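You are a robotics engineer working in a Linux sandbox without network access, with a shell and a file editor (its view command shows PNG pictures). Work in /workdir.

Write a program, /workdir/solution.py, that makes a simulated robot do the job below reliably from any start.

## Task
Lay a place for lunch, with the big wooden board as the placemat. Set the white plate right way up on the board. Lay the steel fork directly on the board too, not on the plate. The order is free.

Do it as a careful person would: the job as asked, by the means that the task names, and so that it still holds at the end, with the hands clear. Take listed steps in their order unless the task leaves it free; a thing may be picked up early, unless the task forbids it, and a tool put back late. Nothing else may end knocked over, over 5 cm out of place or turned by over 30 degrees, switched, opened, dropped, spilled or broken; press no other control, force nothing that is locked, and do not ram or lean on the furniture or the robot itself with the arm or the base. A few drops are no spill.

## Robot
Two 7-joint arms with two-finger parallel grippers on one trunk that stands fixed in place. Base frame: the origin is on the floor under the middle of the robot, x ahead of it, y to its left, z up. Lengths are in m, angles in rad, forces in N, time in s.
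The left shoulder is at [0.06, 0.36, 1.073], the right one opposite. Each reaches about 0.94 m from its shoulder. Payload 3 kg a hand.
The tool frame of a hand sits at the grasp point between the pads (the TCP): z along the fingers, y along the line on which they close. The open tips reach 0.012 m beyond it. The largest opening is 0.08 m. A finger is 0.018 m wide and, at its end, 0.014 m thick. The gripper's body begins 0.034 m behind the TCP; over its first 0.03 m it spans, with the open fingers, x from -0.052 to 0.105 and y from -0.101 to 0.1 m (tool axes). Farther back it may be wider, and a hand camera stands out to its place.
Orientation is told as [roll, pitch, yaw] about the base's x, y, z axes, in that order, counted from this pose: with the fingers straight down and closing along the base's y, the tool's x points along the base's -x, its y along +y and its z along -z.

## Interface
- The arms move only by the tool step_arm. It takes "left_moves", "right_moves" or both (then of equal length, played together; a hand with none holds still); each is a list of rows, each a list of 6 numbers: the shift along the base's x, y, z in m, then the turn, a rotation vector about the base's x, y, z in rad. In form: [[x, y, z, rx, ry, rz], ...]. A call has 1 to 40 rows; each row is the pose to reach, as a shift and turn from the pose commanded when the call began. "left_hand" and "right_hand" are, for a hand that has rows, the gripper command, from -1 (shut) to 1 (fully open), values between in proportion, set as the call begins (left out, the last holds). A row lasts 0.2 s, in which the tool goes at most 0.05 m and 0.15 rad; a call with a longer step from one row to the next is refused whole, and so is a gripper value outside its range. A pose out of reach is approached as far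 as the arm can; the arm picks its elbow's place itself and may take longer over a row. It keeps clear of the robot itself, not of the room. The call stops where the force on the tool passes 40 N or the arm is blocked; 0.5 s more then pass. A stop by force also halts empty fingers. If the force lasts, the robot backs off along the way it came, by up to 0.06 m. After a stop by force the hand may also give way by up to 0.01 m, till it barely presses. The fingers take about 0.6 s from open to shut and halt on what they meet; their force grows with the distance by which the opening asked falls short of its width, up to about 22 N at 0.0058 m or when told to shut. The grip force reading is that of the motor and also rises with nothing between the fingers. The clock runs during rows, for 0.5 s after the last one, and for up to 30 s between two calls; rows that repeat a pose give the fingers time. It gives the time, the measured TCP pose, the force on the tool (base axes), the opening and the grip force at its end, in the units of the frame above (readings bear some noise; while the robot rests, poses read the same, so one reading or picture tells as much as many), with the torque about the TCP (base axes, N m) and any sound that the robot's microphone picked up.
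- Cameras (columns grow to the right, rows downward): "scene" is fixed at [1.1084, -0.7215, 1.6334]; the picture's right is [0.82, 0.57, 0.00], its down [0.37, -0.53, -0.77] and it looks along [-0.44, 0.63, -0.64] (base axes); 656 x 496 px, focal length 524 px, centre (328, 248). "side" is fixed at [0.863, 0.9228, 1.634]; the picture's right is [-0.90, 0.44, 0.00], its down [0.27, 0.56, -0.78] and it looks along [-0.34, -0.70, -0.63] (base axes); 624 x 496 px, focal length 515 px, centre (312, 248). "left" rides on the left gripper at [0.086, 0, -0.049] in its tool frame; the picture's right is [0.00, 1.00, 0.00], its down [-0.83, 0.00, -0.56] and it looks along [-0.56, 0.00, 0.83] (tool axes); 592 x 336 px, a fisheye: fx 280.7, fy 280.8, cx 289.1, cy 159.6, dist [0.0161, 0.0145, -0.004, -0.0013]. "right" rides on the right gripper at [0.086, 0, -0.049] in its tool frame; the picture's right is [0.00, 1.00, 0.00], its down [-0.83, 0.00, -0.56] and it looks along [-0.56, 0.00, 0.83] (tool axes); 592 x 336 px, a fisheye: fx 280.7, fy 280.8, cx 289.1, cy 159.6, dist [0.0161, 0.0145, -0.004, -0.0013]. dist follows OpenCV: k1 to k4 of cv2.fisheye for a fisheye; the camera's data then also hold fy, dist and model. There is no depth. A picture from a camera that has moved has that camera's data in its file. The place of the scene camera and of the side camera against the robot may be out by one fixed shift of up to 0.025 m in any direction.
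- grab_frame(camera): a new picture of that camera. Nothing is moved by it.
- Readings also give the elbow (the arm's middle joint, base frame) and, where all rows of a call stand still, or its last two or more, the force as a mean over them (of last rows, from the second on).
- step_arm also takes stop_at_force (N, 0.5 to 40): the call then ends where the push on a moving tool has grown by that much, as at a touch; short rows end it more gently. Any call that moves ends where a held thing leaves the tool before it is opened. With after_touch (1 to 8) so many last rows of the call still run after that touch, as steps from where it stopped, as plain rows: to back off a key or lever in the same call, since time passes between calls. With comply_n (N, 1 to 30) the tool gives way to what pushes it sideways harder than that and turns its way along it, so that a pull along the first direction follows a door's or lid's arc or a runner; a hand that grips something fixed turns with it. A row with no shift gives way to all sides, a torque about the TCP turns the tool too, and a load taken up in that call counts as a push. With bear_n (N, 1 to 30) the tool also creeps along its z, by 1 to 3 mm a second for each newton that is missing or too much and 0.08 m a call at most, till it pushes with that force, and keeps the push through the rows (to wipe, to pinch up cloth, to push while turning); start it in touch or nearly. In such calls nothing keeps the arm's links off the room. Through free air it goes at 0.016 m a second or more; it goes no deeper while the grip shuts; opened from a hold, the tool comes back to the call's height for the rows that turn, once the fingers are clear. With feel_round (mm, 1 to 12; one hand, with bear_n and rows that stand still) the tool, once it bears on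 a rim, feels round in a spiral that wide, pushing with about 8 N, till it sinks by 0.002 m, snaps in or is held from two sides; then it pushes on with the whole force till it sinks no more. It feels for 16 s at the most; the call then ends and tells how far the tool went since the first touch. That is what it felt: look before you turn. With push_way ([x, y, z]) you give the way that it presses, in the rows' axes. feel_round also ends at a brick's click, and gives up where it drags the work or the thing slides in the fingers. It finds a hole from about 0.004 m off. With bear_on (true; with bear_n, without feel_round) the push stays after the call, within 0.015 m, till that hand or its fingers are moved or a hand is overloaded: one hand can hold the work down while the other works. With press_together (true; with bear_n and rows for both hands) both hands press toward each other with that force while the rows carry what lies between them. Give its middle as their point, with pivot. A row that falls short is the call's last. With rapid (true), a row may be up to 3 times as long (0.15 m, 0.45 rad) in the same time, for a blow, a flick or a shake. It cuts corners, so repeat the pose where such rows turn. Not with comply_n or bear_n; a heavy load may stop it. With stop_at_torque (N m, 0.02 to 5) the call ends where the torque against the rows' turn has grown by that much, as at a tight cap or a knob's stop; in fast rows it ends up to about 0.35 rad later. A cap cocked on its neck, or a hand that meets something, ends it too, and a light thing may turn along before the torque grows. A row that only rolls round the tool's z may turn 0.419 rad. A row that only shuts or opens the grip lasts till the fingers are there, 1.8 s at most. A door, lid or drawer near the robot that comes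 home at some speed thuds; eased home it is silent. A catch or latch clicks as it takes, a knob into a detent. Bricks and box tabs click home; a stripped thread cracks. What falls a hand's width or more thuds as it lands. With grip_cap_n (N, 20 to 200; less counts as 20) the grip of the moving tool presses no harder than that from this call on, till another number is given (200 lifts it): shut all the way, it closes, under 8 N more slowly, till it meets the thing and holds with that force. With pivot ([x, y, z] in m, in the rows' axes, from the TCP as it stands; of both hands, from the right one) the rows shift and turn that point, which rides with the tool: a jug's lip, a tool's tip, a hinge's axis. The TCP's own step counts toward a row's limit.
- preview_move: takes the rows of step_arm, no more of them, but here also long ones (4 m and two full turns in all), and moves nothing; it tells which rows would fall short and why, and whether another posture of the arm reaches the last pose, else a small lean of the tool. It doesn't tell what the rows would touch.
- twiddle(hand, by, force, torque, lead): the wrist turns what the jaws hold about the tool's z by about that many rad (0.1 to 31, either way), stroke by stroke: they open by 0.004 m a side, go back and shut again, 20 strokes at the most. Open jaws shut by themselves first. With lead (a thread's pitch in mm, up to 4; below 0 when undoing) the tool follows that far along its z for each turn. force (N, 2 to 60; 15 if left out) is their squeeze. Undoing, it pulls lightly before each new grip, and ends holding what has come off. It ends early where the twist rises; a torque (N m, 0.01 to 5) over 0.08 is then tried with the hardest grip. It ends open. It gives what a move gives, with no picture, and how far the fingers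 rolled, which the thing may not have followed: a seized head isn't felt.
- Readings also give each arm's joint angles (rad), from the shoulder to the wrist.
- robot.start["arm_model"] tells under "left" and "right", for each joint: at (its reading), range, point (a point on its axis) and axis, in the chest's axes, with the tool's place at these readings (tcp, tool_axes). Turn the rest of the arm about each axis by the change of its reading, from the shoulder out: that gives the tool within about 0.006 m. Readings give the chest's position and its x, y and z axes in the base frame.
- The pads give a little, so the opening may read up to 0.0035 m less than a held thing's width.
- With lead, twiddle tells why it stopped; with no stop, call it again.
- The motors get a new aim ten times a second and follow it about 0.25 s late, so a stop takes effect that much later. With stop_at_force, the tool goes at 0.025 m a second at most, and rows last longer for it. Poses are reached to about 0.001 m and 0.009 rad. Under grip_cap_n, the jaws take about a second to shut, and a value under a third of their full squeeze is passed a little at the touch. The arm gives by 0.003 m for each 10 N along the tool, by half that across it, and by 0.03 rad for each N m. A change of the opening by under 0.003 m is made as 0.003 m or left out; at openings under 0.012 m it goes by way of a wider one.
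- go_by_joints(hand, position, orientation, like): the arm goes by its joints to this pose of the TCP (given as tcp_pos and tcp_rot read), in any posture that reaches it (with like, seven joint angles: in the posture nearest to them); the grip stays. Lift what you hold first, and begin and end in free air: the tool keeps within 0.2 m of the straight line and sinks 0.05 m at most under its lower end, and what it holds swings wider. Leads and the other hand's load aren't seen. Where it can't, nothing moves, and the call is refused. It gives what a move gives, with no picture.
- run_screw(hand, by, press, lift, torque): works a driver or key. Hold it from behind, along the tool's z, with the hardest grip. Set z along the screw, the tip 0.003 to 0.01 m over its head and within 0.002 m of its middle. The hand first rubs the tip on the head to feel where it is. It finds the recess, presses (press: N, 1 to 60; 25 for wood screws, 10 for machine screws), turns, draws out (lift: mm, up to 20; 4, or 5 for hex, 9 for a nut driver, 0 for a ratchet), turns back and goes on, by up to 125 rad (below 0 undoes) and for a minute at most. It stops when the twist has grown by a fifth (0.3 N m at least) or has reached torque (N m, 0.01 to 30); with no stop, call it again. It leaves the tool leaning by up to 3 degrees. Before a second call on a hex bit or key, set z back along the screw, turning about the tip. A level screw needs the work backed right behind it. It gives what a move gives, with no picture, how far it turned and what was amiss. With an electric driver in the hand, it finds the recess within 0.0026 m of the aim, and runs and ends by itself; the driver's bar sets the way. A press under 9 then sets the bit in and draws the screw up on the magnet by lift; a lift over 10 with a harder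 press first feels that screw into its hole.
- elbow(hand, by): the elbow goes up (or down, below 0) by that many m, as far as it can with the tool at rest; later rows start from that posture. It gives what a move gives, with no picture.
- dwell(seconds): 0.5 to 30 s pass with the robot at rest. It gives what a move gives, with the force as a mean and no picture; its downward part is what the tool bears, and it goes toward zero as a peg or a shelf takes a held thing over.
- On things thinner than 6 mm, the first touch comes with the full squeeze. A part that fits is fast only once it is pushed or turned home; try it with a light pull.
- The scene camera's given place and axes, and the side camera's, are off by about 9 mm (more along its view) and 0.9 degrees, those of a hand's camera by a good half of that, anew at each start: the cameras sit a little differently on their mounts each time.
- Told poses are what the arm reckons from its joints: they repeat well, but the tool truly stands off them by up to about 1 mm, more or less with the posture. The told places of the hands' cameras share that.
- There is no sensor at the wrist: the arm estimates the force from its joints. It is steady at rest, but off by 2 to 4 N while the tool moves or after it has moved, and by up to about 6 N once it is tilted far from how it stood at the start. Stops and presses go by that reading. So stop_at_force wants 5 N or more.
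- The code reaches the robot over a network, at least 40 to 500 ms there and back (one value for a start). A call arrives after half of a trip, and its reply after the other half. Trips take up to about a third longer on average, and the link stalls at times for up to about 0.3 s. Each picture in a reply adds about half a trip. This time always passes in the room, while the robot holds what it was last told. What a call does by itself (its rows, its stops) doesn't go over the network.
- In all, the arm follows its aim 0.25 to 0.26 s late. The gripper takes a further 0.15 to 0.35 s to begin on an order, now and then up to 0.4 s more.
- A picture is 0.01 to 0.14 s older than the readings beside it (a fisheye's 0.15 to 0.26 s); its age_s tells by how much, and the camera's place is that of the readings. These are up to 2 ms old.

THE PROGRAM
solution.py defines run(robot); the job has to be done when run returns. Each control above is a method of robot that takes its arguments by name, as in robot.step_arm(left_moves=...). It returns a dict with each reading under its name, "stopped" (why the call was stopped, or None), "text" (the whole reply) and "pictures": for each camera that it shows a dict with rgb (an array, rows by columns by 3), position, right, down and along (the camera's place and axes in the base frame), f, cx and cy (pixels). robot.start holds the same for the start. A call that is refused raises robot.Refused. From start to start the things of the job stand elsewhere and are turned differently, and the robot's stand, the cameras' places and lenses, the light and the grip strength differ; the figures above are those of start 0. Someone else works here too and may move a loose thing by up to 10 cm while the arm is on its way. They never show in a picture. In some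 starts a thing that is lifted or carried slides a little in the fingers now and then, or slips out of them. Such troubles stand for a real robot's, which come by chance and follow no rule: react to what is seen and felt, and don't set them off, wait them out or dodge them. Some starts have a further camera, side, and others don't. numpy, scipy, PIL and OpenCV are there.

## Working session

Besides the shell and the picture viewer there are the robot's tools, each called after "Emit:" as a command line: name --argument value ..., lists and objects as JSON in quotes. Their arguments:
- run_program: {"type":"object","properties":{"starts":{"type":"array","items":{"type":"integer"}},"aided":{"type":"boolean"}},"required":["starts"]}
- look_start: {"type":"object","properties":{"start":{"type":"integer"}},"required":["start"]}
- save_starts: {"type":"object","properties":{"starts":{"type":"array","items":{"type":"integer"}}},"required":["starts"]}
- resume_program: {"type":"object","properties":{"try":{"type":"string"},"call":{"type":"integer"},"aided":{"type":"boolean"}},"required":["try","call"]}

Start 0 reads:
clock: 0.0
left_tcp_pos: [0.3792, 0.6328, 1.1168]
left_tcp_rot: [0.0, 0.0, 0.0]
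left_wrist_force: [0.0, 0.0, 0.0]
left_ft_torque: [0.0, 0.0, 0.0]
left_grip_width: 0.0801
left_grasp_force: 0.1
left_joint angles: [-0.646, -0.424, -0.056, 2.388, -0.024, 1.178, -0.686]
left_elbow: [0.014, 0.3311, 1.3952]
right_tcp_pos: [0.5071, -0.2655, 1.1504]
right_tcp_rot: [0.0, 0.0, 0.0]
right_wrist_force: [0.0, 0.0, 0.0]
right_ft_torque: [0.0, 0.0, 0.0]
right_grip_width: 0.0801
right_grasp_force: 0.1
right_joint angles: [0.099, -0.323, 0.098, 2.21, 0.033, 1.253, 0.182]
right_elbow: [0.037, -0.354, 1.3992]
chest position: [-0.0, -0.0001, 1.0729]
chest axes: [[1.0, 0.0, 0.0], [0.0, 1.0, 0.0], [0.0, 0.0, 1.0]]
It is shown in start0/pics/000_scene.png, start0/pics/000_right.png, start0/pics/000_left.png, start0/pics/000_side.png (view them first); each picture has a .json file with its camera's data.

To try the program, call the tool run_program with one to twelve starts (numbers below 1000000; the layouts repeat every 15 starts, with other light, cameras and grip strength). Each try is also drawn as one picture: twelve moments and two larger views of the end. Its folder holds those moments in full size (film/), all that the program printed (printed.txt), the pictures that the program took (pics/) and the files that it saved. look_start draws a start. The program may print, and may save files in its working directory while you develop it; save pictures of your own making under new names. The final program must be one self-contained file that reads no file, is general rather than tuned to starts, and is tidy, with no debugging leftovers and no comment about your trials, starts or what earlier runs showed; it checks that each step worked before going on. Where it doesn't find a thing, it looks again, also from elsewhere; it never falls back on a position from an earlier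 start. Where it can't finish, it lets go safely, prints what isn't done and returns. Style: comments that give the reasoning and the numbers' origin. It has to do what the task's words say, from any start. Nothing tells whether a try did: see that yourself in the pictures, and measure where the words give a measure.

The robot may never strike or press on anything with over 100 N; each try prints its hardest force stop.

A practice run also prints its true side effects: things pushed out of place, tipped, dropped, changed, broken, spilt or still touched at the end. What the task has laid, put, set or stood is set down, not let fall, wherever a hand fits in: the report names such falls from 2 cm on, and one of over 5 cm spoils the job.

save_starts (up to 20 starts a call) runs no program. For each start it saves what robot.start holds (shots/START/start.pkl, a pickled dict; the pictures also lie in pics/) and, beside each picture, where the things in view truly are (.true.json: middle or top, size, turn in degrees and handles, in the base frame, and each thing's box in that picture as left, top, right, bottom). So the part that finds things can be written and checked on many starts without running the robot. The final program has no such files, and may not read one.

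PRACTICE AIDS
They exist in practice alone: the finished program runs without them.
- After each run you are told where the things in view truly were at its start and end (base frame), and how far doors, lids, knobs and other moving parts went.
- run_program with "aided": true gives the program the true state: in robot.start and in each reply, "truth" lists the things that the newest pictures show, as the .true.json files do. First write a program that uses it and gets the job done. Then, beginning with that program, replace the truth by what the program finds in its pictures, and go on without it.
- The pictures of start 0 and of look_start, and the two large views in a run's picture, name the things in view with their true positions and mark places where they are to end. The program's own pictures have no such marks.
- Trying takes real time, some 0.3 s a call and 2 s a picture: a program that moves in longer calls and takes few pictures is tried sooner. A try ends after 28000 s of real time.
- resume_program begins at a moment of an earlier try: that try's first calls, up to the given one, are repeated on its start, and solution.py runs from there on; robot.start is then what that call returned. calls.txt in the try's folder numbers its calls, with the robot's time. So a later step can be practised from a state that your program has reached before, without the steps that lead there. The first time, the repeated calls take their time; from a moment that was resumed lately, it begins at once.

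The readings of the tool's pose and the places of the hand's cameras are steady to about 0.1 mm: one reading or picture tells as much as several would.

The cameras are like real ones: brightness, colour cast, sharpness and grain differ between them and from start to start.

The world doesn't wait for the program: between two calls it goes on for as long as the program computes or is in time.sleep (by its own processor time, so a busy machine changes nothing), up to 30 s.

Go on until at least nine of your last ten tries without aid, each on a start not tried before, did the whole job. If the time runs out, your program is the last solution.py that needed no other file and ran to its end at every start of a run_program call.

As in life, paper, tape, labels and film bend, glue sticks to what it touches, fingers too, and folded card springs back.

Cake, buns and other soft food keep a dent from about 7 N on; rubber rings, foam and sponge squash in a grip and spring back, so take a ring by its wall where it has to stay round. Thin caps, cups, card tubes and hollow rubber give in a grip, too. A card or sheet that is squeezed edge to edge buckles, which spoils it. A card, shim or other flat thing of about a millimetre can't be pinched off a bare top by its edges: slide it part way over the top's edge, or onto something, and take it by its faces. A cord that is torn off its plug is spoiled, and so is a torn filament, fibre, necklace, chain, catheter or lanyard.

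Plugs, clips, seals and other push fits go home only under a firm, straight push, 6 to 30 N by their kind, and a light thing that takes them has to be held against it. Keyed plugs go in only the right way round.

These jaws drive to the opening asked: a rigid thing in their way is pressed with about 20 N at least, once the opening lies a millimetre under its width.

```bash
cd /workdir; ls -laR . | head -50; cat start0/pics/*.json; nproc; free -g; python3 -c "import cv2, scipy, numpy, sys; print(cv2.__version__, scipy.__version__, numpy.__version__, sys.version)"; pip list 2>/dev/null
```

```text
.:
total 16
drwxr-xr-x  4 agent agent 4096 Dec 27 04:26 .
drwxr-xr-x 22 root  root  4096 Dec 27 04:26 ..
drwxr-xr-x  2 agent agent 4096 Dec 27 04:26 pics
drwxr-xr-x  3 agent agent 4096 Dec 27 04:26 start0

./pics:
total 8
drwxr-xr-x 2 agent agent 4096 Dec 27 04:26 .
drwxr-xr-x 4 agent agent 4096 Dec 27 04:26 ..

./start0:
total 12
drwxr-xr-x 3 agent agent 4096 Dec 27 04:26 .
drwxr-xr-x 4 agent agent 4096 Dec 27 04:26 ..
drwxr-xr-x 2 agent agent 4096 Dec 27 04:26 pics

./start0/pics:
total 1528
drwxr-xr-x 2 agent agent   4096 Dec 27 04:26 .
drwxr-xr-x 3 agent agent   4096 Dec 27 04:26 ..
-rw-r--r-- 1 agent agent    272 Jan  1  1970 000_left.json
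-rw-r--r-- 1 agent agent 283075 Jan  1  1970 000_left.png
-rw-r--r-- 1 agent agent    272 Jan  1  1970 000_right.json
-rw-r--r-- 1 agent agent 278020 Jan  1  1970 000_right.png
-rw-r--r-- 1 agent agent    198 Jan  1  1970 000_scene.json
-rw-r--r-- 1 agent agent 533696 Jan  1  1970 000_scene.png
-rw-r--r-- 1 agent agent    194 Jan  1  1970 000_side.json
-rw-r--r-- 1 agent agent 436377 Jan  1  1970 000_side.png
{"position": [0.2937, 0.6329, 1.1655], "right": [-0.001, 1.0, -0.0014], "down": [0.8275, 0.0015, 0.5614], "along": [0.5614, -0.0006, -0.8275], "f": 280.7, "cx": 289.1, "cy": 159.6, "fy": 280.8, "dist": [0.0161, 0.0145, -0.004, -0.0013], "model": "fisheye", "age_s": 0.179}{"position": [0.4217, -0.265, 1.1993], "right": [-0.0006, 1.0, -0.0013], "down": [0.8272, 0.0013, 0.5619], "along": [0.5619, -0.0008, -0.8272], "f": 280.7, "cx": 289.1, "cy": 159.6, "fy": 280.8, "dist": [0.0161, 0.0145, -0.004, -0.0013], "model": "fisheye", "age_s": 0.17}{"position": [1.1084, -0.7215, 1.6334], "right": [0.8196, 0.5729, 0.0], "down": [0.3674, -0.5257, -0.7673], "along": [-0.4395, 0.6289, -0.6413], "f": 524.0, "cx": 328.0, "cy": 248.0, "age_s": 0.034}{"position": [0.863, 0.9228, 1.634], "right": [-0.8998, 0.4362, 0.0], "down": [0.2733, 0.5637, -0.7795], "along": [-0.34, -0.7014, -0.6265], "f": 515.2, "cx": 312.0, "cy": 248.0, "age_s": 0.043}2
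               total        used        free      shared  buff/cache   available
Mem:               3           0           3           0           0           3
Swap:              0           0           0
4.12.0 1.16.1 2.3.5 3.13.15 (main, Aug  5 2026, 12:25:43) [GCC 15.3.0]
```

View /workdir/start0/pics/000_scene.png

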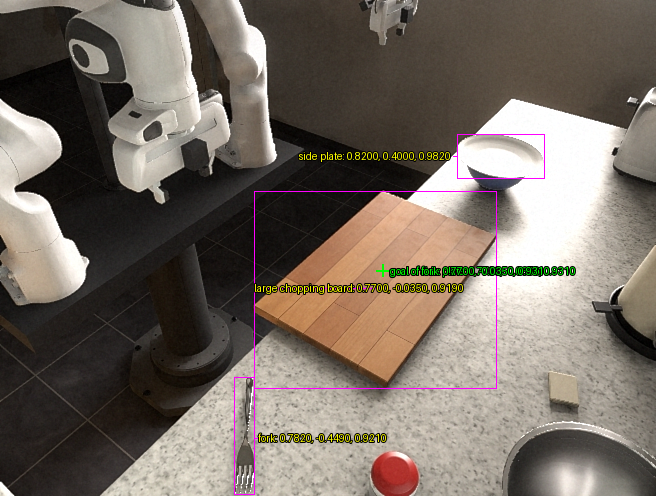

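View /workdir/start0/pics/000_side.png

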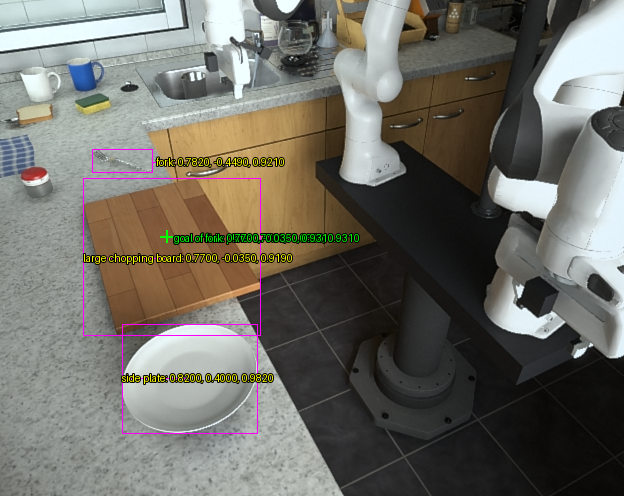

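View /workdir/start0/pics/000_left.png

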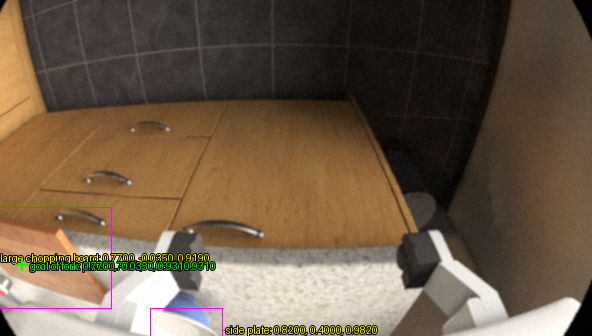

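View /workdir/start0/pics/000_right.png

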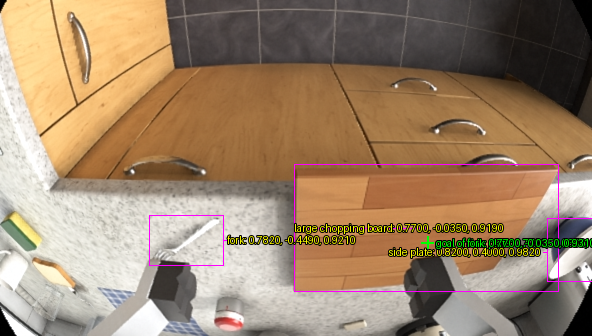

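Emit:
save_starts --starts '[0,1,2,3,4,5,6,7,8,9,10,11,12,13,14,15,16,17,18,19]'

```text
shots/0: start.pkl, pics/000_scene.true.json, pics/000_right.true.json, pics/000_left.true.json, pics/000_side.true.json
shots/1: start.pkl, pics/000_scene.true.json, pics/000_right.true.json, pics/000_left.true.json, pics/000_side.true.json
shots/2: start.pkl, pics/000_scene.true.json, pics/000_right.true.json, pics/000_left.true.json, pics/000_side.true.json
shots/3: start.pkl, pics/000_scene.true.json, pics/000_right.true.json, pics/000_left.true.json, pics/000_side.true.json
shots/4: start.pkl, pics/000_scene.true.json, pics/000_right.true.json, pics/000_left.true.json, pics/000_side.true.json
shots/5: start.pkl, pics/000_scene.true.json, pics/000_right.true.json, pics/000_left.true.json, pics/000_side.true.json
shots/6: start.pkl, pics/000_scene.true.json, pics/000_right.true.json, pics/000_left.true.json, pics/000_side.true.json
shots/7: start.pkl, pics/000_scene.true.json, pics/000_right.true.json, pics/000_left.true.json, pics/000_side.true.json
shots/8: start.pkl, pics/000_scene.true.json, pics/000_right.true.json, pics/000_left.true.json, pics/000_side.true.json
shots/9: start.pkl, pics/000_scene.true.json, pics/000_right.true.json, pics/000_left.true.json, pics/000_side.true.json
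shots/10: start.pkl, pics/000_scene.true.json, pics/000_right.true.json, pics/000_left.true.json, pics/000_side.true.json
shots/11: start.pkl, pics/000_scene.true.json, pics/000_right.true.json, pics/000_left.true.json, pics/000_side.true.json
shots/12: start.pkl, pics/000_scene.true.json, pics/000_right.true.json, pics/000_left.true.json, pics/000_side.true.json
shots/13: start.pkl, pics/000_scene.true.json, pics/000_right.true.json, pics/000_left.true.json, pics/000_side.true.json
shots/14: start.pkl, pics/000_scene.true.json, pics/000_right.true.json, pics/000_left.true.json, pics/000_side.true.json
shots/15: start.pkl, pics/000_scene.true.json, pics/000_right.true.json, pics/000_left.true.json, pics/000_side.true.json
shots/16: start.pkl, pics/000_scene.true.json, pics/000_right.true.json, pics/000_left.true.json, pics/000_side.true.json
shots/17: start.pkl, pics/000_scene.true.json, pics/000_right.true.json, pics/000_left.true.json, pics/000_side.true.json
shots/18: start.pkl, pics/000_scene.true.json, pics/000_right.true.json, pics/000_left.true.json, pics/000_side.true.json
shots/19: start.pkl, pics/000_scene.true.json, pics/000_right.true.json, pics/000_left.true.json, pics/000_side.true.json
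```

```bash
cd /workdir; ls -R shots/0 shots/1; cat shots/0/pics/000_scene.true.json; echo; python3 -c "
import pickle
d=pickle.load(open('shots/0/start.pkl','rb'))
for k,v in d.items():
    if k=='pictures':
        for c,p in v.items(): print(c,{a:(b if a!='rgb' else b.shape) for a,b in p.items()})
    else: print(k, repr(v))
"
```

```text
shots/0:
pics
start.pkl

shots/0/pics:
000_left.json
000_left.png
000_left.true.json
000_right.json
000_right.png
000_right.true.json
000_scene.json
000_scene.png
000_scene.true.json
000_side.json
000_side.png
000_side.true.json

shots/1:
pics
start.pkl

shots/1/pics:
000_left.json
000_left.png
000_left.true.json
000_right.json
000_right.png
000_right.true.json
000_scene.json
000_scene.png
000_scene.true.json
000_side.json
000_side.png
000_side.true.json
{"time_s": 0.0, "things": [{"name": "side plate", "centre": [0.82, 0.4, 0.982], "size": [0.2, 0.197, 0.02], "yaw": -180.0, "tilt": 0, "foot_top_z": [0.972, 0.992], "box": [457, 134, 544, 178]}, {"name": "large chopping board", "centre": [0.77, -0.035, 0.919], "size": [0.455, 0.018, 0.282], "yaw": -90.0, "tilt": 90, "foot_top_z": [0.91, 0.928], "box": [254, 191, 496, 388]}, {"name": "fork", "centre": [0.782, -0.449, 0.921], "size": [0.195, 0.025, 0.022], "yaw": -50.0, "tilt": 0, "foot_top_z": [0.91, 0.932], "handles": [[0.765, -0.428, 0.917]], "box": [234, 377, 254, 494]}]}
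stopped None
text 'clock: 0.0\nleft_tcp_pos: [0.3792, 0.6328, 1.1168]\nleft_tcp_rot: [0.0, 0.0, 0.0]\nleft_wrist_force: [0.0, 0.0, 0.0]\nleft_ft_torque: [0.0, 0.0, 0.0]\nleft_grip_width: 0.0801\nleft_grasp_force: 0.1\nleft_joint angles: [-0.646, -0.424, -0.056, 2.388, -0.024, 1.178, -0.686]\nleft_elbow: [0.014, 0.3311, 1.3952]\nright_tcp_pos: [0.5071, -0.2655, 1.1504]\nright_tcp_rot: [0.0, 0.0, 0.0]\nright_wrist_force: [0.0, 0.0, 0.0]\nright_ft_torque: [0.0, 0.0, 0.0]\nright_grip_width: 0.0801\nright_grasp_force: 0.1\nright_joint angles: [0.099, -0.323, 0.098, 2.21, 0.033, 1.253, 0.182]\nright_elbow: [0.037, -0.354, 1.3992]\nchest position: [-0.0, -0.0001, 1.0729]\nchest axes: [[1.0, 0.0, 0.0], [0.0, 1.0, 0.0], [0.0, 0.0, 1.0]]'
clock 0.0
left_tcp_pos [0.3792, 0.6328, 1.1168]
left_tcp_rot [0.0, 0.0, 0.0]
left_wrist_force [0.0, 0.0, 0.0]
left_ft_torque [0.0, 0.0, 0.0]
left_grip_width 0.0801
left_grasp_force 0.1
left_joint angles [-0.646, -0.424, -0.056, 2.388, -0.024, 1.178, -0.686]
left_elbow [0.014, 0.3311, 1.3952]
right_tcp_pos [0.5071, -0.2655, 1.1504]
right_tcp_rot [0.0, 0.0, 0.0]
right_wrist_force [0.0, 0.0, 0.0]
right_ft_torque [0.0, 0.0, 0.0]
right_grip_width 0.0801
right_grasp_force 0.1
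right_joint angles [0.099, -0.323, 0.098, 2.21, 0.033, 1.253, 0.182]
right_elbow [0.037, -0.354, 1.3992]
chest position [-0.0, -0.0001, 1.0729]
chest axes [[1.0, 0.0, 0.0], [0.0, 1.0, 0.0], [0.0, 0.0, 1.0]]
scene {'position': array([ 1.1084, -0.7215,  1.6334]), 'right': array([0.8196, 0.5729, 0.    ]), 'down': array([ 0.3674, -0.5257, -0.7673]), 'along': array([-0.4395,  0.6289, -0.6413]), 'f': 524.0, 'cx': 328.0, 'cy': 248.0, 'age_s': 0.034, 'rgb': (496, 656, 3)}
right {'position': array([ 0.4217, -0.265 ,  1.1993]), 'right': array([-6.0e-04,  1.0e+00, -1.3e-03]), 'down': array([0.8272, 0.0013, 0.5619]), 'along': array([ 5.619e-01, -8.000e-04, -8.272e-01]), 'f': 280.7, 'cx': 289.1, 'cy': 159.6, 'fy': 280.8, 'dist': array([ 0.0161,  0.0145, -0.004 , -0.0013]), 'model': 'fisheye', 'age_s': 0.17, 'rgb': (336, 592, 3)}
left {'position': array([0.2937, 0.6329, 1.1655]), 'right': array([-0.001 ,  1.    , -0.0014]), 'down': array([0.8275, 0.0015, 0.5614]), 'along': array([ 5.614e-01, -6.000e-04, -8.275e-01]), 'f': 280.7, 'cx': 289.1, 'cy': 159.6, 'fy': 280.8, 'dist': array([ 0.0161,  0.0145, -0.004 , -0.0013]), 'model': 'fisheye', 'age_s': 0.179, 'rgb': (336, 592, 3)}
side {'position': array([0.863 , 0.9228, 1.634 ]), 'right': array([-0.8998,  0.4362,  0.    ]), 'down': array([ 0.2733,  0.5637, -0.7795]), 'along': array([-0.34  , -0.7014, -0.6265]), 'f': 515.2, 'cx': 312.0, 'cy': 248.0, 'age_s': 0.043, 'rgb': (496, 624, 3)}
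arm_model {'left': {'at': [-0.64542, -0.42324, -0.05533, 2.38726, -0.02461, 1.17722, -0.68661], 'range': [[-2.86234, 2.86234], [-1.72788, 1.72788], [-2.86234, 2.86234], [0.10472, 3.03687], [-2.86234, 2.86234], [-0.57596, 3.12414], [-3.64774, 2.07694]], 'point': [[0.06, 0.36, 0.0], [0.06, 0.36, 0.0], [-0.0437, 0.2819, 0.2881], [0.0136, 0.3307, 0.3219], [0.311, 0.5771, 0.2508], [0.311, 0.5771, 0.2508], [0.3791, 0.6329, 0.1438]], 'axis': [[0.0, 0.0, -1.0], [-0.6015, 0.7988, 0.0], [0.3281, 0.2471, -0.9117], [-0.6409, 0.7673, -0.0227], [-0.7143, -0.5853, 0.3836], [-0.6338, 0.7735, 0.0001], [0.0002, 0.0001, 1.0]], 'slides': [False, False, False, False, False, False, False], 'tcp': [0.3791, 0.6329, 0.0438], 'tool_axes': [[-1.0, 0.0001, 0.0002], [0.0001, 1.0, -0.0001], [-0.0002, -0.0001, -1.0]]}, 'right': {'at': [0.09931, -0.32341, 0.09687, 2.20994, 0.03246, 1.2535, 0.18117], 'range': [[-2.86234, 2.86234], [-1.72788, 1.72788], [-2.86234, 2.86234], [0.10472, 3.03687], [-2.86234, 2.86234], [-0.57596, 3.12414], [-3.64774, 2.07694]], 'point': [[0.06, -0.36, 0.0], [0.06, -0.36, 0.0], [-0.0399, -0.37, 0.2996], [0.0368, -0.3543, 0.3257], [0.4205, -0.2813, 0.2844], [0.4205, -0.2813, 0.2844], [0.5071, -0.2654, 0.1774]], 'axis': [[0.0, 0.0, 1.0], [-0.0992, 0.9951, 0.0], [-0.3162, -0.0315, 0.9482], [-0.19, 0.9813, -0.0308], [0.9346, 0.1712, -0.3117], [-0.1802, 0.9836, 0.0], [0.0004, 0.0001, -1.0]], 'slides': [False, False, False, False, False, False, False], 'tcp': [0.5071, -0.2654, 0.0774], 'tool_axes': [[-1.0, 0.0001, -0.0004], [0.0001, 1.0, 0.0001], [0.0004, 0.0001, -1.0]]}}
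```

```bash
cd /workdir; python3 -c "
import json,glob,pickle
for s in range(20):
    d=pickle.load(open(f'shots/{s}/start.pkl','rb'))
    print('==',s,list(d['pictures']), d['left_tcp_pos'], d['right_tcp_pos'], d['left_tcp_rot'], d['right_tcp_rot'], d.get('chest position'))
    seen={}
    for f in glob.glob(f'shots/{s}/pics/*.true.json'):
        j=json.load(open(f))
        for t in (j if isinstance(j,list) else j.get('things',j)):
            seen[t['name']]={k:v for k,v in t.items() if k not in('box','name')}
    for k,v in sorted(seen.items()): print('  ',k,v)
"
```

```text
== 0 ['scene', 'right', 'left', 'side'] [0.3792, 0.6328, 1.1168] [0.5071, -0.2655, 1.1504] [0.0, 0.0, 0.0] [0.0, 0.0, 0.0] [-0.0, -0.0001, 1.0729]
   fork {'centre': [0.782, -0.449, 0.921], 'size': [0.195, 0.025, 0.022], 'yaw': -50.0, 'tilt': 0, 'foot_top_z': [0.91, 0.932], 'handles': [[0.765, -0.428, 0.917]]}
   large chopping board {'centre': [0.77, -0.035, 0.919], 'size': [0.455, 0.018, 0.282], 'yaw': -90.0, 'tilt': 90, 'foot_top_z': [0.91, 0.928]}
   side plate {'centre': [0.82, 0.4, 0.982], 'size': [0.2, 0.197, 0.02], 'yaw': -180.0, 'tilt': 0, 'foot_top_z': [0.972, 0.992]}
== 1 ['scene', 'right', 'left', 'side'] [0.6171, 0.1416, 1.1333] [0.5691, -0.4023, 1.1534] [0.0, 0.0, 0.0] [0.0, 0.0, 0.0] [-0.0, -0.0002, 1.0731]
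   cereal bowl {'centre': [0.72, 0.3, 0.944], 'size': [0.15, 0.148, 0.068], 'yaw': -180.0, 'tilt': 0, 'foot_top_z': [0.91, 0.978]}
   dial {'centre': [0.9, -0.5, 0.958], 'moves': 'turns', 'axis': [0.0, 0.0, -1.0], 'pivot': [0.9, -0.5, 0.949], 'now': 0.0, 'shut_open': [0.0, 355.0]}
   fork {'centre': [0.774, -0.525, 0.921], 'size': [0.195, 0.025, 0.022], 'yaw': -64.0, 'tilt': 0, 'foot_top_z': [0.91, 0.932], 'handles': [[0.762, -0.5, 0.917]]}
   kitchen timer {'centre': [0.9, -0.5, 0.927], 'size': [0.062, 0.062, 0.034], 'yaw': -90.0, 'tilt': 0, 'foot_top_z': [0.91, 0.944]}
   large chopping board {'centre': [0.67, -0.135, 0.919], 'size': [0.455, 0.018, 0.282], 'yaw': -90.0, 'tilt': 90, 'foot_top_z': [0.91, 0.928]}
   shallow drawer {'centre': [0.791, 0.035, 0.775], 'handles': [[0.575, 0.035, 0.82]], 'moves': 'slides', 'axis': [-1.0, 0.0, 0.0], 'now': 0.0, 'shut_open': [0.0, 0.37]}
   side plate {'centre': [0.72, 0.3, 0.982], 'size': [0.2, 0.197, 0.02], 'yaw': -180.0, 'tilt': 0, 'foot_top_z': [0.972, 0.992]}
== 2 ['scene', 'right', 'left', 'side'] [0.5098, 0.1305, 1.1949] [0.5028, -0.3094, 1.2076] [0.0, 0.0, 0.0] [0.002, 0.0, -0.002] [-0.0, -0.0003, 1.0729]
   cereal bowl {'centre': [0.77, 0.35, 0.944], 'size': [0.15, 0.148, 0.068], 'yaw': -180.0, 'tilt': 0, 'foot_top_z': [0.91, 0.978]}
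   fork {'centre': [0.834, -0.53, 0.921], 'size': [0.195, 0.025, 0.022], 'yaw': -65.0, 'tilt': 0, 'foot_top_z': [0.91, 0.932], 'handles': [[0.822, -0.505, 0.917]]}
   large chopping board {'centre': [0.72, -0.085, 0.919], 'size': [0.455, 0.018, 0.282], 'yaw': -90.0, 'tilt': 90, 'foot_top_z': [0.91, 0.928]}
   side plate {'centre': [0.77, 0.35, 0.982], 'size': [0.2, 0.197, 0.02], 'yaw': -180.0, 'tilt': 0, 'foot_top_z': [0.972, 0.992]}
== 3 ['scene', 'right', 'left', 'side'] [0.5152, 0.1085, 1.1928] [0.4514, -0.2653, 1.1179] [0.0, 0.0, -0.002] [0.0, 0.0, -0.002] [0.0, -0.0002, 1.073]
   cereal bowl {'centre': [0.77, 0.35, 0.944], 'size': [0.15, 0.148, 0.068], 'yaw': 180.0, 'tilt': 0, 'foot_top_z': [0.91, 0.978]}
   fork {'centre': [0.688, -0.533, 0.921], 'size': [0.195, 0.025, 0.022], 'yaw': 61.0, 'tilt': 0, 'foot_top_z': [0.91, 0.932], 'handles': [[0.675, -0.557, 0.917]]}
   large chopping board {'centre': [0.72, -0.085, 0.919], 'size': [0.455, 0.018, 0.282], 'yaw': -90.0, 'tilt': 90, 'foot_top_z': [0.91, 0.928]}
   side plate {'centre': [0.77, 0.35, 0.982], 'size': [0.2, 0.197, 0.02], 'yaw': 180.0, 'tilt': 0, 'foot_top_z': [0.972, 0.992]}
== 4 ['scene', 'right', 'left', 'side'] [0.591, 0.1286, 1.1386] [0.552, -0.3662, 1.1339] [0.0, 0.0, 0.0] [0.0, -0.002, 0.0] [0.0001, 0.0001, 1.073]
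   cereal bowl {'centre': [0.77, 0.35, 0.944], 'size': [0.15, 0.148, 0.068], 'yaw': -180.0, 'tilt': 0, 'foot_top_z': [0.91, 0.978]}
   dial {'centre': [0.95, -0.45, 0.958], 'moves': 'turns', 'axis': [0.0, 0.0, -1.0], 'pivot': [0.95, -0.45, 0.949], 'now': 0.0, 'shut_open': [0.0, 355.0]}
   fork {'centre': [0.755, -0.504, 0.921], 'size': [0.195, 0.025, 0.022], 'yaw': 113.0, 'tilt': 0, 'foot_top_z': [0.91, 0.932], 'handles': [[0.766, -0.529, 0.917]]}
   large chopping board {'centre': [0.72, -0.085, 0.919], 'size': [0.455, 0.018, 0.282], 'yaw': -90.0, 'tilt': 90, 'foot_top_z': [0.91, 0.928]}
   shallow drawer {'centre': [0.841, 0.085, 0.775], 'handles': [[0.625, 0.085, 0.82]], 'moves': 'slides', 'axis': [-1.0, 0.0, 0.0], 'now': 0.0, 'shut_open': [0.0, 0.37]}
   side plate {'centre': [0.77, 0.35, 0.982], 'size': [0.2, 0.197, 0.02], 'yaw': -180.0, 'tilt': 0, 'foot_top_z': [0.972, 0.992]}
== 5 ['scene', 'right', 'left', 'side'] [0.5159, 0.2106, 1.1786] [0.5252, -0.2947, 1.1677] [0.002, 0.002, 0.0] [0.0, 0.0, 0.002] [-0.0001, -0.0001, 1.0731]
   cereal bowl {'centre': [0.72, 0.4, 0.944], 'size': [0.15, 0.148, 0.068], 'yaw': -180.0, 'tilt': 0, 'foot_top_z': [0.91, 0.978]}
   dial {'centre': [0.9, -0.4, 0.958], 'moves': 'turns', 'axis': [0.0, 0.0, -1.0], 'pivot': [0.9, -0.4, 0.949], 'now': 0.0, 'shut_open': [0.0, 355.0]}
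   fork {'centre': [0.65, -0.467, 0.921], 'size': [0.195, 0.025, 0.022], 'yaw': 138.0, 'tilt': 0, 'foot_top_z': [0.91, 0.932], 'handles': [[0.67, -0.485, 0.917]]}
   large chopping board {'centre': [0.67, -0.035, 0.919], 'size': [0.455, 0.018, 0.282], 'yaw': -90.0, 'tilt': 90, 'foot_top_z': [0.91, 0.928]}
   side plate {'centre': [0.72, 0.4, 0.982], 'size': [0.2, 0.197, 0.02], 'yaw': -180.0, 'tilt': 0, 'foot_top_z': [0.972, 0.992]}
== 6 ['scene', 'right', 'left', 'side'] [0.5699, 0.2169, 1.1353] [0.521, -0.3547, 1.1873] [0.0, 0.0, 0.0] [0.002, 0.0, 0.0] [0.0001, -0.0001, 1.073]
   cereal bowl {'centre': [0.77, 0.35, 0.944], 'size': [0.15, 0.148, 0.068], 'yaw': -180.0, 'tilt': 0, 'foot_top_z': [0.91, 0.978]}
   fork {'centre': [0.829, -0.563, 0.921], 'size': [0.195, 0.025, 0.022], 'yaw': 0.0, 'tilt': 0, 'foot_top_z': [0.91, 0.932], 'handles': [[0.802, -0.563, 0.917]]}
   large chopping board {'centre': [0.72, -0.085, 0.919], 'size': [0.455, 0.018, 0.282], 'yaw': -90.0, 'tilt': 90, 'foot_top_z': [0.91, 0.928]}
   side plate {'centre': [0.77, 0.35, 0.982], 'size': [0.2, 0.197, 0.02], 'yaw': -180.0, 'tilt': 0, 'foot_top_z': [0.972, 0.992]}
== 7 ['scene', 'right', 'left', 'side'] [0.5876, 0.2016, 1.122] [0.6252, -0.2899, 1.1843] [0.0, 0.0, 0.0] [0.0, 0.0, -0.002] [0.0001, 0.0001, 1.0731]
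   cereal bowl {'centre': [0.72, 0.35, 0.944], 'size': [0.15, 0.148, 0.068], 'yaw': 180.0, 'tilt': 0, 'foot_top_z': [0.91, 0.978]}
   dial {'centre': [0.9, -0.45, 0.958], 'moves': 'turns', 'axis': [0.0, 0.0, -1.0], 'pivot': [0.9, -0.45, 0.949], 'now': 0.0, 'shut_open': [0.0, 355.0]}
   fork {'centre': [0.751, -0.53, 0.921], 'size': [0.195, 0.025, 0.022], 'yaw': 125.0, 'tilt': 0, 'foot_top_z': [0.91, 0.932], 'handles': [[0.766, -0.553, 0.917]]}
   kitchen timer {'centre': [0.9, -0.45, 0.927], 'size': [0.062, 0.062, 0.034], 'yaw': -90.0, 'tilt': 0, 'foot_top_z': [0.91, 0.944]}
   large chopping board {'centre': [0.67, -0.085, 0.919], 'size': [0.455, 0.018, 0.282], 'yaw': -90.0, 'tilt': 90, 'foot_top_z': [0.91, 0.928]}
   shallow drawer {'centre': [0.791, 0.085, 0.775], 'handles': [[0.575, 0.085, 0.82]], 'moves': 'slides', 'axis': [-1.0, 0.0, 0.0], 'now': 0.0, 'shut_open': [0.0, 0.37]}
   side plate {'centre': [0.72, 0.35, 0.982], 'size': [0.2, 0.197, 0.02], 'yaw': 180.0, 'tilt': 0, 'foot_top_z': [0.972, 0.992]}
== 8 ['scene', 'right', 'left', 'side'] [0.6326, 0.2762, 1.175] [0.584, -0.2242, 1.1567] [0.0, 0.0, -0.002] [0.0, 0.0, 0.0] [0.0, -0.0, 1.073]
   cereal bowl {'centre': [0.77, 0.4, 0.944], 'size': [0.15, 0.148, 0.068], 'yaw': 180.0, 'tilt': 0, 'foot_top_z': [0.91, 0.978]}
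   fork {'centre': [0.84, -0.374, 0.921], 'size': [0.195, 0.025, 0.022], 'yaw': -125.0, 'tilt': 0, 'foot_top_z': [0.91, 0.932], 'handles': [[0.856, -0.352, 0.917]]}
   large chopping board {'centre': [0.72, -0.035, 0.919], 'size': [0.455, 0.018, 0.282], 'yaw': -90.0, 'tilt': 90, 'foot_top_z': [0.91, 0.928]}
   side plate {'centre': [0.77, 0.4, 0.982], 'size': [0.2, 0.197, 0.02], 'yaw': 180.0, 'tilt': 0, 'foot_top_z': [0.972, 0.992]}
== 9 ['scene', 'right', 'left', 'side'] [0.6239, 0.1364, 1.2174] [0.572, -0.3084, 1.1215] [0.0, 0.0, 0.0] [0.0, 0.0, -0.001] [-0.0, 0.0001, 1.0729]
   cereal bowl {'centre': [0.82, 0.35, 0.944], 'size': [0.15, 0.148, 0.068], 'yaw': 180.0, 'tilt': 0, 'foot_top_z': [0.91, 0.978]}
   fork {'centre': [0.781, -0.505, 0.921], 'size': [0.195, 0.025, 0.022], 'yaw': 143.0, 'tilt': 0, 'foot_top_z': [0.91, 0.932], 'handles': [[0.803, -0.522, 0.917]]}
   large chopping board {'centre': [0.77, -0.085, 0.919], 'size': [0.455, 0.018, 0.282], 'yaw': -90.0, 'tilt': 90, 'foot_top_z': [0.91, 0.928]}
   side plate {'centre': [0.82, 0.35, 0.982], 'size': [0.2, 0.197, 0.02], 'yaw': 180.0, 'tilt': 0, 'foot_top_z': [0.972, 0.992]}
== 10 ['scene', 'right', 'left', 'side'] [0.6126, 0.2847, 1.1896] [0.5595, -0.1922, 1.1666] [0.0, 0.0, -0.002] [0.0, 0.0, 0.0] [-0.0, -0.0, 1.0731]
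   cereal bowl {'centre': [0.77, 0.4, 0.944], 'size': [0.15, 0.148, 0.068], 'yaw': 180.0, 'tilt': 0, 'foot_top_z': [0.91, 0.978]}
   fork {'centre': [0.776, -0.392, 0.921], 'size': [0.195, 0.025, 0.022], 'yaw': -1.0, 'tilt': 0, 'foot_top_z': [0.91, 0.932], 'handles': [[0.748, -0.392, 0.917]]}
   large chopping board {'centre': [0.72, -0.035, 0.919], 'size': [0.455, 0.018, 0.282], 'yaw': -90.0, 'tilt': 90, 'foot_top_z': [0.91, 0.928]}
   side plate {'centre': [0.77, 0.4, 0.982], 'size': [0.2, 0.197, 0.02], 'yaw': 180.0, 'tilt': 0, 'foot_top_z': [0.972, 0.992]}
== 11 ['scene', 'right', 'left', 'side'] [0.5716, 0.2404, 1.1998] [0.5299, -0.2336, 1.2128] [0.0, 0.0, 0.0] [0.0, 0.0, 0.0] [0.0001, 0.0002, 1.0729]
   cereal bowl {'centre': [0.77, 0.4, 0.944], 'size': [0.15, 0.148, 0.068], 'yaw': 180.0, 'tilt': 0, 'foot_top_z': [0.91, 0.978]}
   fork {'centre': [0.763, -0.508, 0.921], 'size': [0.195, 0.025, 0.022], 'yaw': -46.0, 'tilt': 0, 'foot_top_z': [0.91, 0.932], 'handles': [[0.744, -0.489, 0.917]]}
   large chopping board {'centre': [0.72, -0.035, 0.919], 'size': [0.455, 0.018, 0.282], 'yaw': -90.0, 'tilt': 90, 'foot_top_z': [0.91, 0.928]}
   side plate {'centre': [0.77, 0.4, 0.982], 'size': [0.2, 0.197, 0.02], 'yaw': 180.0, 'tilt': 0, 'foot_top_z': [0.972, 0.992]}
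== 12 ['scene', 'right', 'left', 'side'] [0.5989, 0.1266, 1.1731] [0.4703, -0.2955, 1.154] [0.0, 0.002, 0.0] [0.0, 0.0, 0.0] [0.0002, -0.0001, 1.0729]
   cereal bowl {'centre': [0.77, 0.35, 0.944], 'size': [0.15, 0.148, 0.068], 'yaw': -180.0, 'tilt': 0, 'foot_top_z': [0.91, 0.978]}
   fork {'centre': [0.779, -0.52, 0.921], 'size': [0.195, 0.025, 0.022], 'yaw': -114.0, 'tilt': 0, 'foot_top_z': [0.91, 0.932], 'handles': [[0.79, -0.495, 0.917]]}
   large chopping board {'centre': [0.72, -0.085, 0.919], 'size': [0.455, 0.018, 0.282], 'yaw': -90.0, 'tilt': 90, 'foot_top_z': [0.91, 0.928]}
   side plate {'centre': [0.77, 0.35, 0.982], 'size': [0.2, 0.197, 0.02], 'yaw': -180.0, 'tilt': 0, 'foot_top_z': [0.972, 0.992]}
== 13 ['scene', 'right', 'left', 'side'] [0.5379, 0.1182, 1.1524] [0.6248, -0.2938, 1.1465] [0.0, 0.002, -0.002] [-0.002, -0.002, 0.002] [0.0001, 0.0001, 1.0729]
   cereal bowl {'centre': [0.72, 0.35, 0.944], 'size': [0.15, 0.148, 0.068], 'yaw': 180.0, 'tilt': 0, 'foot_top_z': [0.91, 0.978]}
   dial {'centre': [0.9, -0.45, 0.958], 'moves': 'turns', 'axis': [0.0, 0.0, -1.0], 'pivot': [0.9, -0.45, 0.949], 'now': 0.0, 'shut_open': [0.0, 355.0]}
   fork {'centre': [0.801, -0.547, 0.921], 'size': [0.195, 0.025, 0.022], 'yaw': -80.0, 'tilt': 0, 'foot_top_z': [0.91, 0.932], 'handles': [[0.796, -0.52, 0.917]]}
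   kitchen timer {'centre': [0.9, -0.45, 0.927], 'size': [0.062, 0.062, 0.034], 'yaw': -90.0, 'tilt': 0, 'foot_top_z': [0.91, 0.944]}
   large chopping board {'centre': [0.67, -0.085, 0.919], 'size': [0.455, 0.018, 0.282], 'yaw': -90.0, 'tilt': 90, 'foot_top_z': [0.91, 0.928]}
   side plate {'centre': [0.72, 0.35, 0.982], 'size': [0.2, 0.197, 0.02], 'yaw': 180.0, 'tilt': 0, 'foot_top_z': [0.972, 0.992]}
== 14 ['scene', 'right', 'left', 'side'] [0.4786, 0.2153, 1.2146] [0.5116, -0.2797, 1.1544] [0.0, 0.0, 0.0] [0.002, 0.001, -0.002] [0.0, 0.0001, 1.0731]
   fork {'centre': [0.706, -0.427, 0.921], 'size': [0.195, 0.025, 0.022], 'yaw': 85.0, 'tilt': 0, 'foot_top_z': [0.91, 0.932], 'handles': [[0.703, -0.454, 0.917]]}
   large chopping board {'centre': [0.77, -0.085, 0.919], 'size': [0.455, 0.018, 0.282], 'yaw': -90.0, 'tilt': 90, 'foot_top_z': [0.91, 0.928]}
   side plate {'centre': [0.82, 0.35, 0.982], 'size': [0.2, 0.197, 0.02], 'yaw': -180.0, 'tilt': 0, 'foot_top_z': [0.972, 0.992]}
== 15 ['scene', 'right', 'left', 'side'] [0.5814, 0.1999, 1.1331] [0.5457, -0.3045, 1.1349] [0.0, 0.0, 0.0] [0.0, 0.002, 0.0] [0.0, -0.0, 1.0731]
   cereal bowl {'centre': [0.82, 0.4, 0.944], 'size': [0.15, 0.148, 0.068], 'yaw': -180.0, 'tilt': 0, 'foot_top_z': [0.91, 0.978]}
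   fork {'centre': [0.782, -0.449, 0.921], 'size': [0.195, 0.025, 0.022], 'yaw': -50.0, 'tilt': 0, 'foot_top_z': [0.91, 0.932], 'handles': [[0.765, -0.428, 0.917]]}
   large chopping board {'centre': [0.77, -0.035, 0.919], 'size': [0.455, 0.018, 0.282], 'yaw': -90.0, 'tilt': 90, 'foot_top_z': [0.91, 0.928]}
   side plate {'centre': [0.82, 0.4, 0.982], 'size': [0.2, 0.197, 0.02], 'yaw': -180.0, 'tilt': 0, 'foot_top_z': [0.972, 0.992]}
== 16 ['scene', 'right', 'left', 'side'] [0.5072, 0.1669, 1.1951] [0.5017, -0.2609, 1.1426] [0.0, 0.0, 0.0] [0.0, 0.0, -0.002] [0.0001, -0.0, 1.0729]
   cereal bowl {'centre': [0.72, 0.3, 0.944], 'size': [0.15, 0.148, 0.068], 'yaw': 180.0, 'tilt': 0, 'foot_top_z': [0.91, 0.978]}
   fork {'centre': [0.774, -0.525, 0.921], 'size': [0.195, 0.025, 0.022], 'yaw': -64.0, 'tilt': 0, 'foot_top_z': [0.91, 0.932], 'handles': [[0.762, -0.501, 0.917]]}
   large chopping board {'centre': [0.67, -0.135, 0.919], 'size': [0.455, 0.018, 0.282], 'yaw': -90.0, 'tilt': 90, 'foot_top_z': [0.91, 0.928]}
   side plate {'centre': [0.72, 0.3, 0.982], 'size': [0.2, 0.197, 0.02], 'yaw': 180.0, 'tilt': 0, 'foot_top_z': [0.972, 0.992]}
== 17 ['scene', 'right', 'left', 'side'] [0.6468, 0.1615, 1.1721] [0.5623, -0.3866, 1.1371] [0.0, 0.0, 0.0] [0.0, 0.0, 0.0] [-0.0001, 0.0001, 1.0731]
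   cereal bowl {'centre': [0.77, 0.35, 0.944], 'size': [0.15, 0.148, 0.068], 'yaw': -180.0, 'tilt': 0, 'foot_top_z': [0.91, 0.978]}
   dial {'centre': [0.95, -0.45, 0.958], 'moves': 'turns', 'axis': [0.0, 0.0, -1.0], 'pivot': [0.95, -0.45, 0.949], 'now': 0.0, 'shut_open': [0.0, 355.0]}
   fork {'centre': [0.834, -0.53, 0.921], 'size': [0.195, 0.025, 0.022], 'yaw': -65.0, 'tilt': 0, 'foot_top_z': [0.91, 0.932], 'handles': [[0.822, -0.505, 0.917]]}
   kitchen timer {'centre': [0.95, -0.45, 0.927], 'size': [0.062, 0.062, 0.034], 'yaw': -90.0, 'tilt': 0, 'foot_top_z': [0.91, 0.944]}
   large chopping board {'centre': [0.72, -0.085, 0.919], 'size': [0.455, 0.018, 0.282], 'yaw': -90.0, 'tilt': 90, 'foot_top_z': [0.91, 0.928]}
   shallow drawer {'centre': [0.841, 0.085, 0.775], 'handles': [[0.625, 0.085, 0.82]], 'moves': 'slides', 'axis': [-1.0, 0.0, 0.0], 'now': 0.0, 'shut_open': [0.0, 0.37]}
   side plate {'centre': [0.77, 0.35, 0.982], 'size': [0.2, 0.197, 0.02], 'yaw': -180.0, 'tilt': 0, 'foot_top_z': [0.972, 0.992]}
== 18 ['scene', 'right', 'left', 'side'] [0.6174, 0.1703, 1.2067] [0.5203, -0.3651, 1.2026] [0.0, 0.0, 0.0] [0.0, -0.002, 0.0] [0.0, -0.0001, 1.073]
   cereal bowl {'centre': [0.77, 0.35, 0.944], 'size': [0.15, 0.148, 0.068], 'yaw': -180.0, 'tilt': 0, 'foot_top_z': [0.91, 0.978]}
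   fork {'centre': [0.688, -0.533, 0.921], 'size': [0.195, 0.025, 0.022], 'yaw': 61.0, 'tilt': 0, 'foot_top_z': [0.91, 0.932], 'handles': [[0.675, -0.557, 0.917]]}
   large chopping board {'centre': [0.72, -0.085, 0.919], 'size': [0.455, 0.018, 0.282], 'yaw': -90.0, 'tilt': 90, 'foot_top_z': [0.91, 0.928]}
   side plate {'centre': [0.77, 0.35, 0.982], 'size': [0.2, 0.197, 0.02], 'yaw': -180.0, 'tilt': 0, 'foot_top_z': [0.972, 0.992]}
== 19 ['scene', 'right', 'left', 'side'] [0.6317, 0.2352, 1.2025] [0.4691, -0.2587, 1.2178] [0.0, 0.0, 0.0] [0.0, 0.0, -0.002] [-0.0, 0.0001, 1.0731]
   cereal bowl {'centre': [0.77, 0.35, 0.944], 'size': [0.15, 0.148, 0.068], 'yaw': 180.0, 'tilt': 0, 'foot_top_z': [0.91, 0.978]}
   fork {'centre': [0.755, -0.504, 0.921], 'size': [0.195, 0.025, 0.022], 'yaw': 113.0, 'tilt': 0, 'foot_top_z': [0.91, 0.932], 'handles': [[0.766, -0.529, 0.917]]}
   large chopping board {'centre': [0.72, -0.085, 0.919], 'size': [0.455, 0.018, 0.282], 'yaw': -90.0, 'tilt': 90, 'foot_top_z': [0.91, 0.928]}
   side plate {'centre': [0.77, 0.35, 0.982], 'size': [0.2, 0.197, 0.02], 'yaw': 180.0, 'tilt': 0, 'foot_top_z': [0.972, 0.992]}
```

```bash
cd /workdir; mkdir -p tmp; cat > mont.py <<'E'
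import cv2, numpy as np, sys
def mont(ims, cols, out, scale=1.0, labels=None):
    ims=[cv2.imread(i) if isinstance(i,str) else i for i in ims]
    if scale!=1: ims=[cv2.resize(i,None,fx=scale,fy=scale,interpolation=cv2.INTER_AREA if scale<1 else cv2.INTER_CUBIC) for i in ims]
    h=max(i.shape[0] for i in ims); w=max(i.shape[1] for i in ims)
    rows=(len(ims)+cols-1)//cols
    M=np.zeros((rows*h,cols*w,3),np.uint8)
    for k,i in enumerate(ims):
        if i.ndim==2: i=cv2.cvtColor(i,cv2.COLOR_GRAY2BGR)
        r,c=divmod(k,cols); M[r*h:r*h+i.shape[0],c*w:c*w+i.shape[1]]=i
        if labels: cv2.putText(M,str(labels[k]),(c*w+4,r*h+16),0,0.55,(0,255,255),2)
    cv2.imwrite(out,M)
if __name__=='__main__':
    mont(sys.argv[4:],int(sys.argv[2]),sys.argv[1],float(sys.argv[3]),labels=[a.split('/')[-1][:14] if 'shots' not in a else a.split('/')[1] for a in sys.argv[4:]])
E
python3 mont.py tmp/a.png 3 1 shots/{1,2,3,4,5,6,7,8,9}/pics/000_scene.png; python3 mont.py tmp/b.png 3 1 shots/{10,11,12,13,14,15,16,17,18}/pics/000_scene.png;  python3 mont.py tmp/c.png 3 1 shots/{1,2,3,4,5,6,7,8,9}/pics/000_side.png
```

```text
(no output)
```

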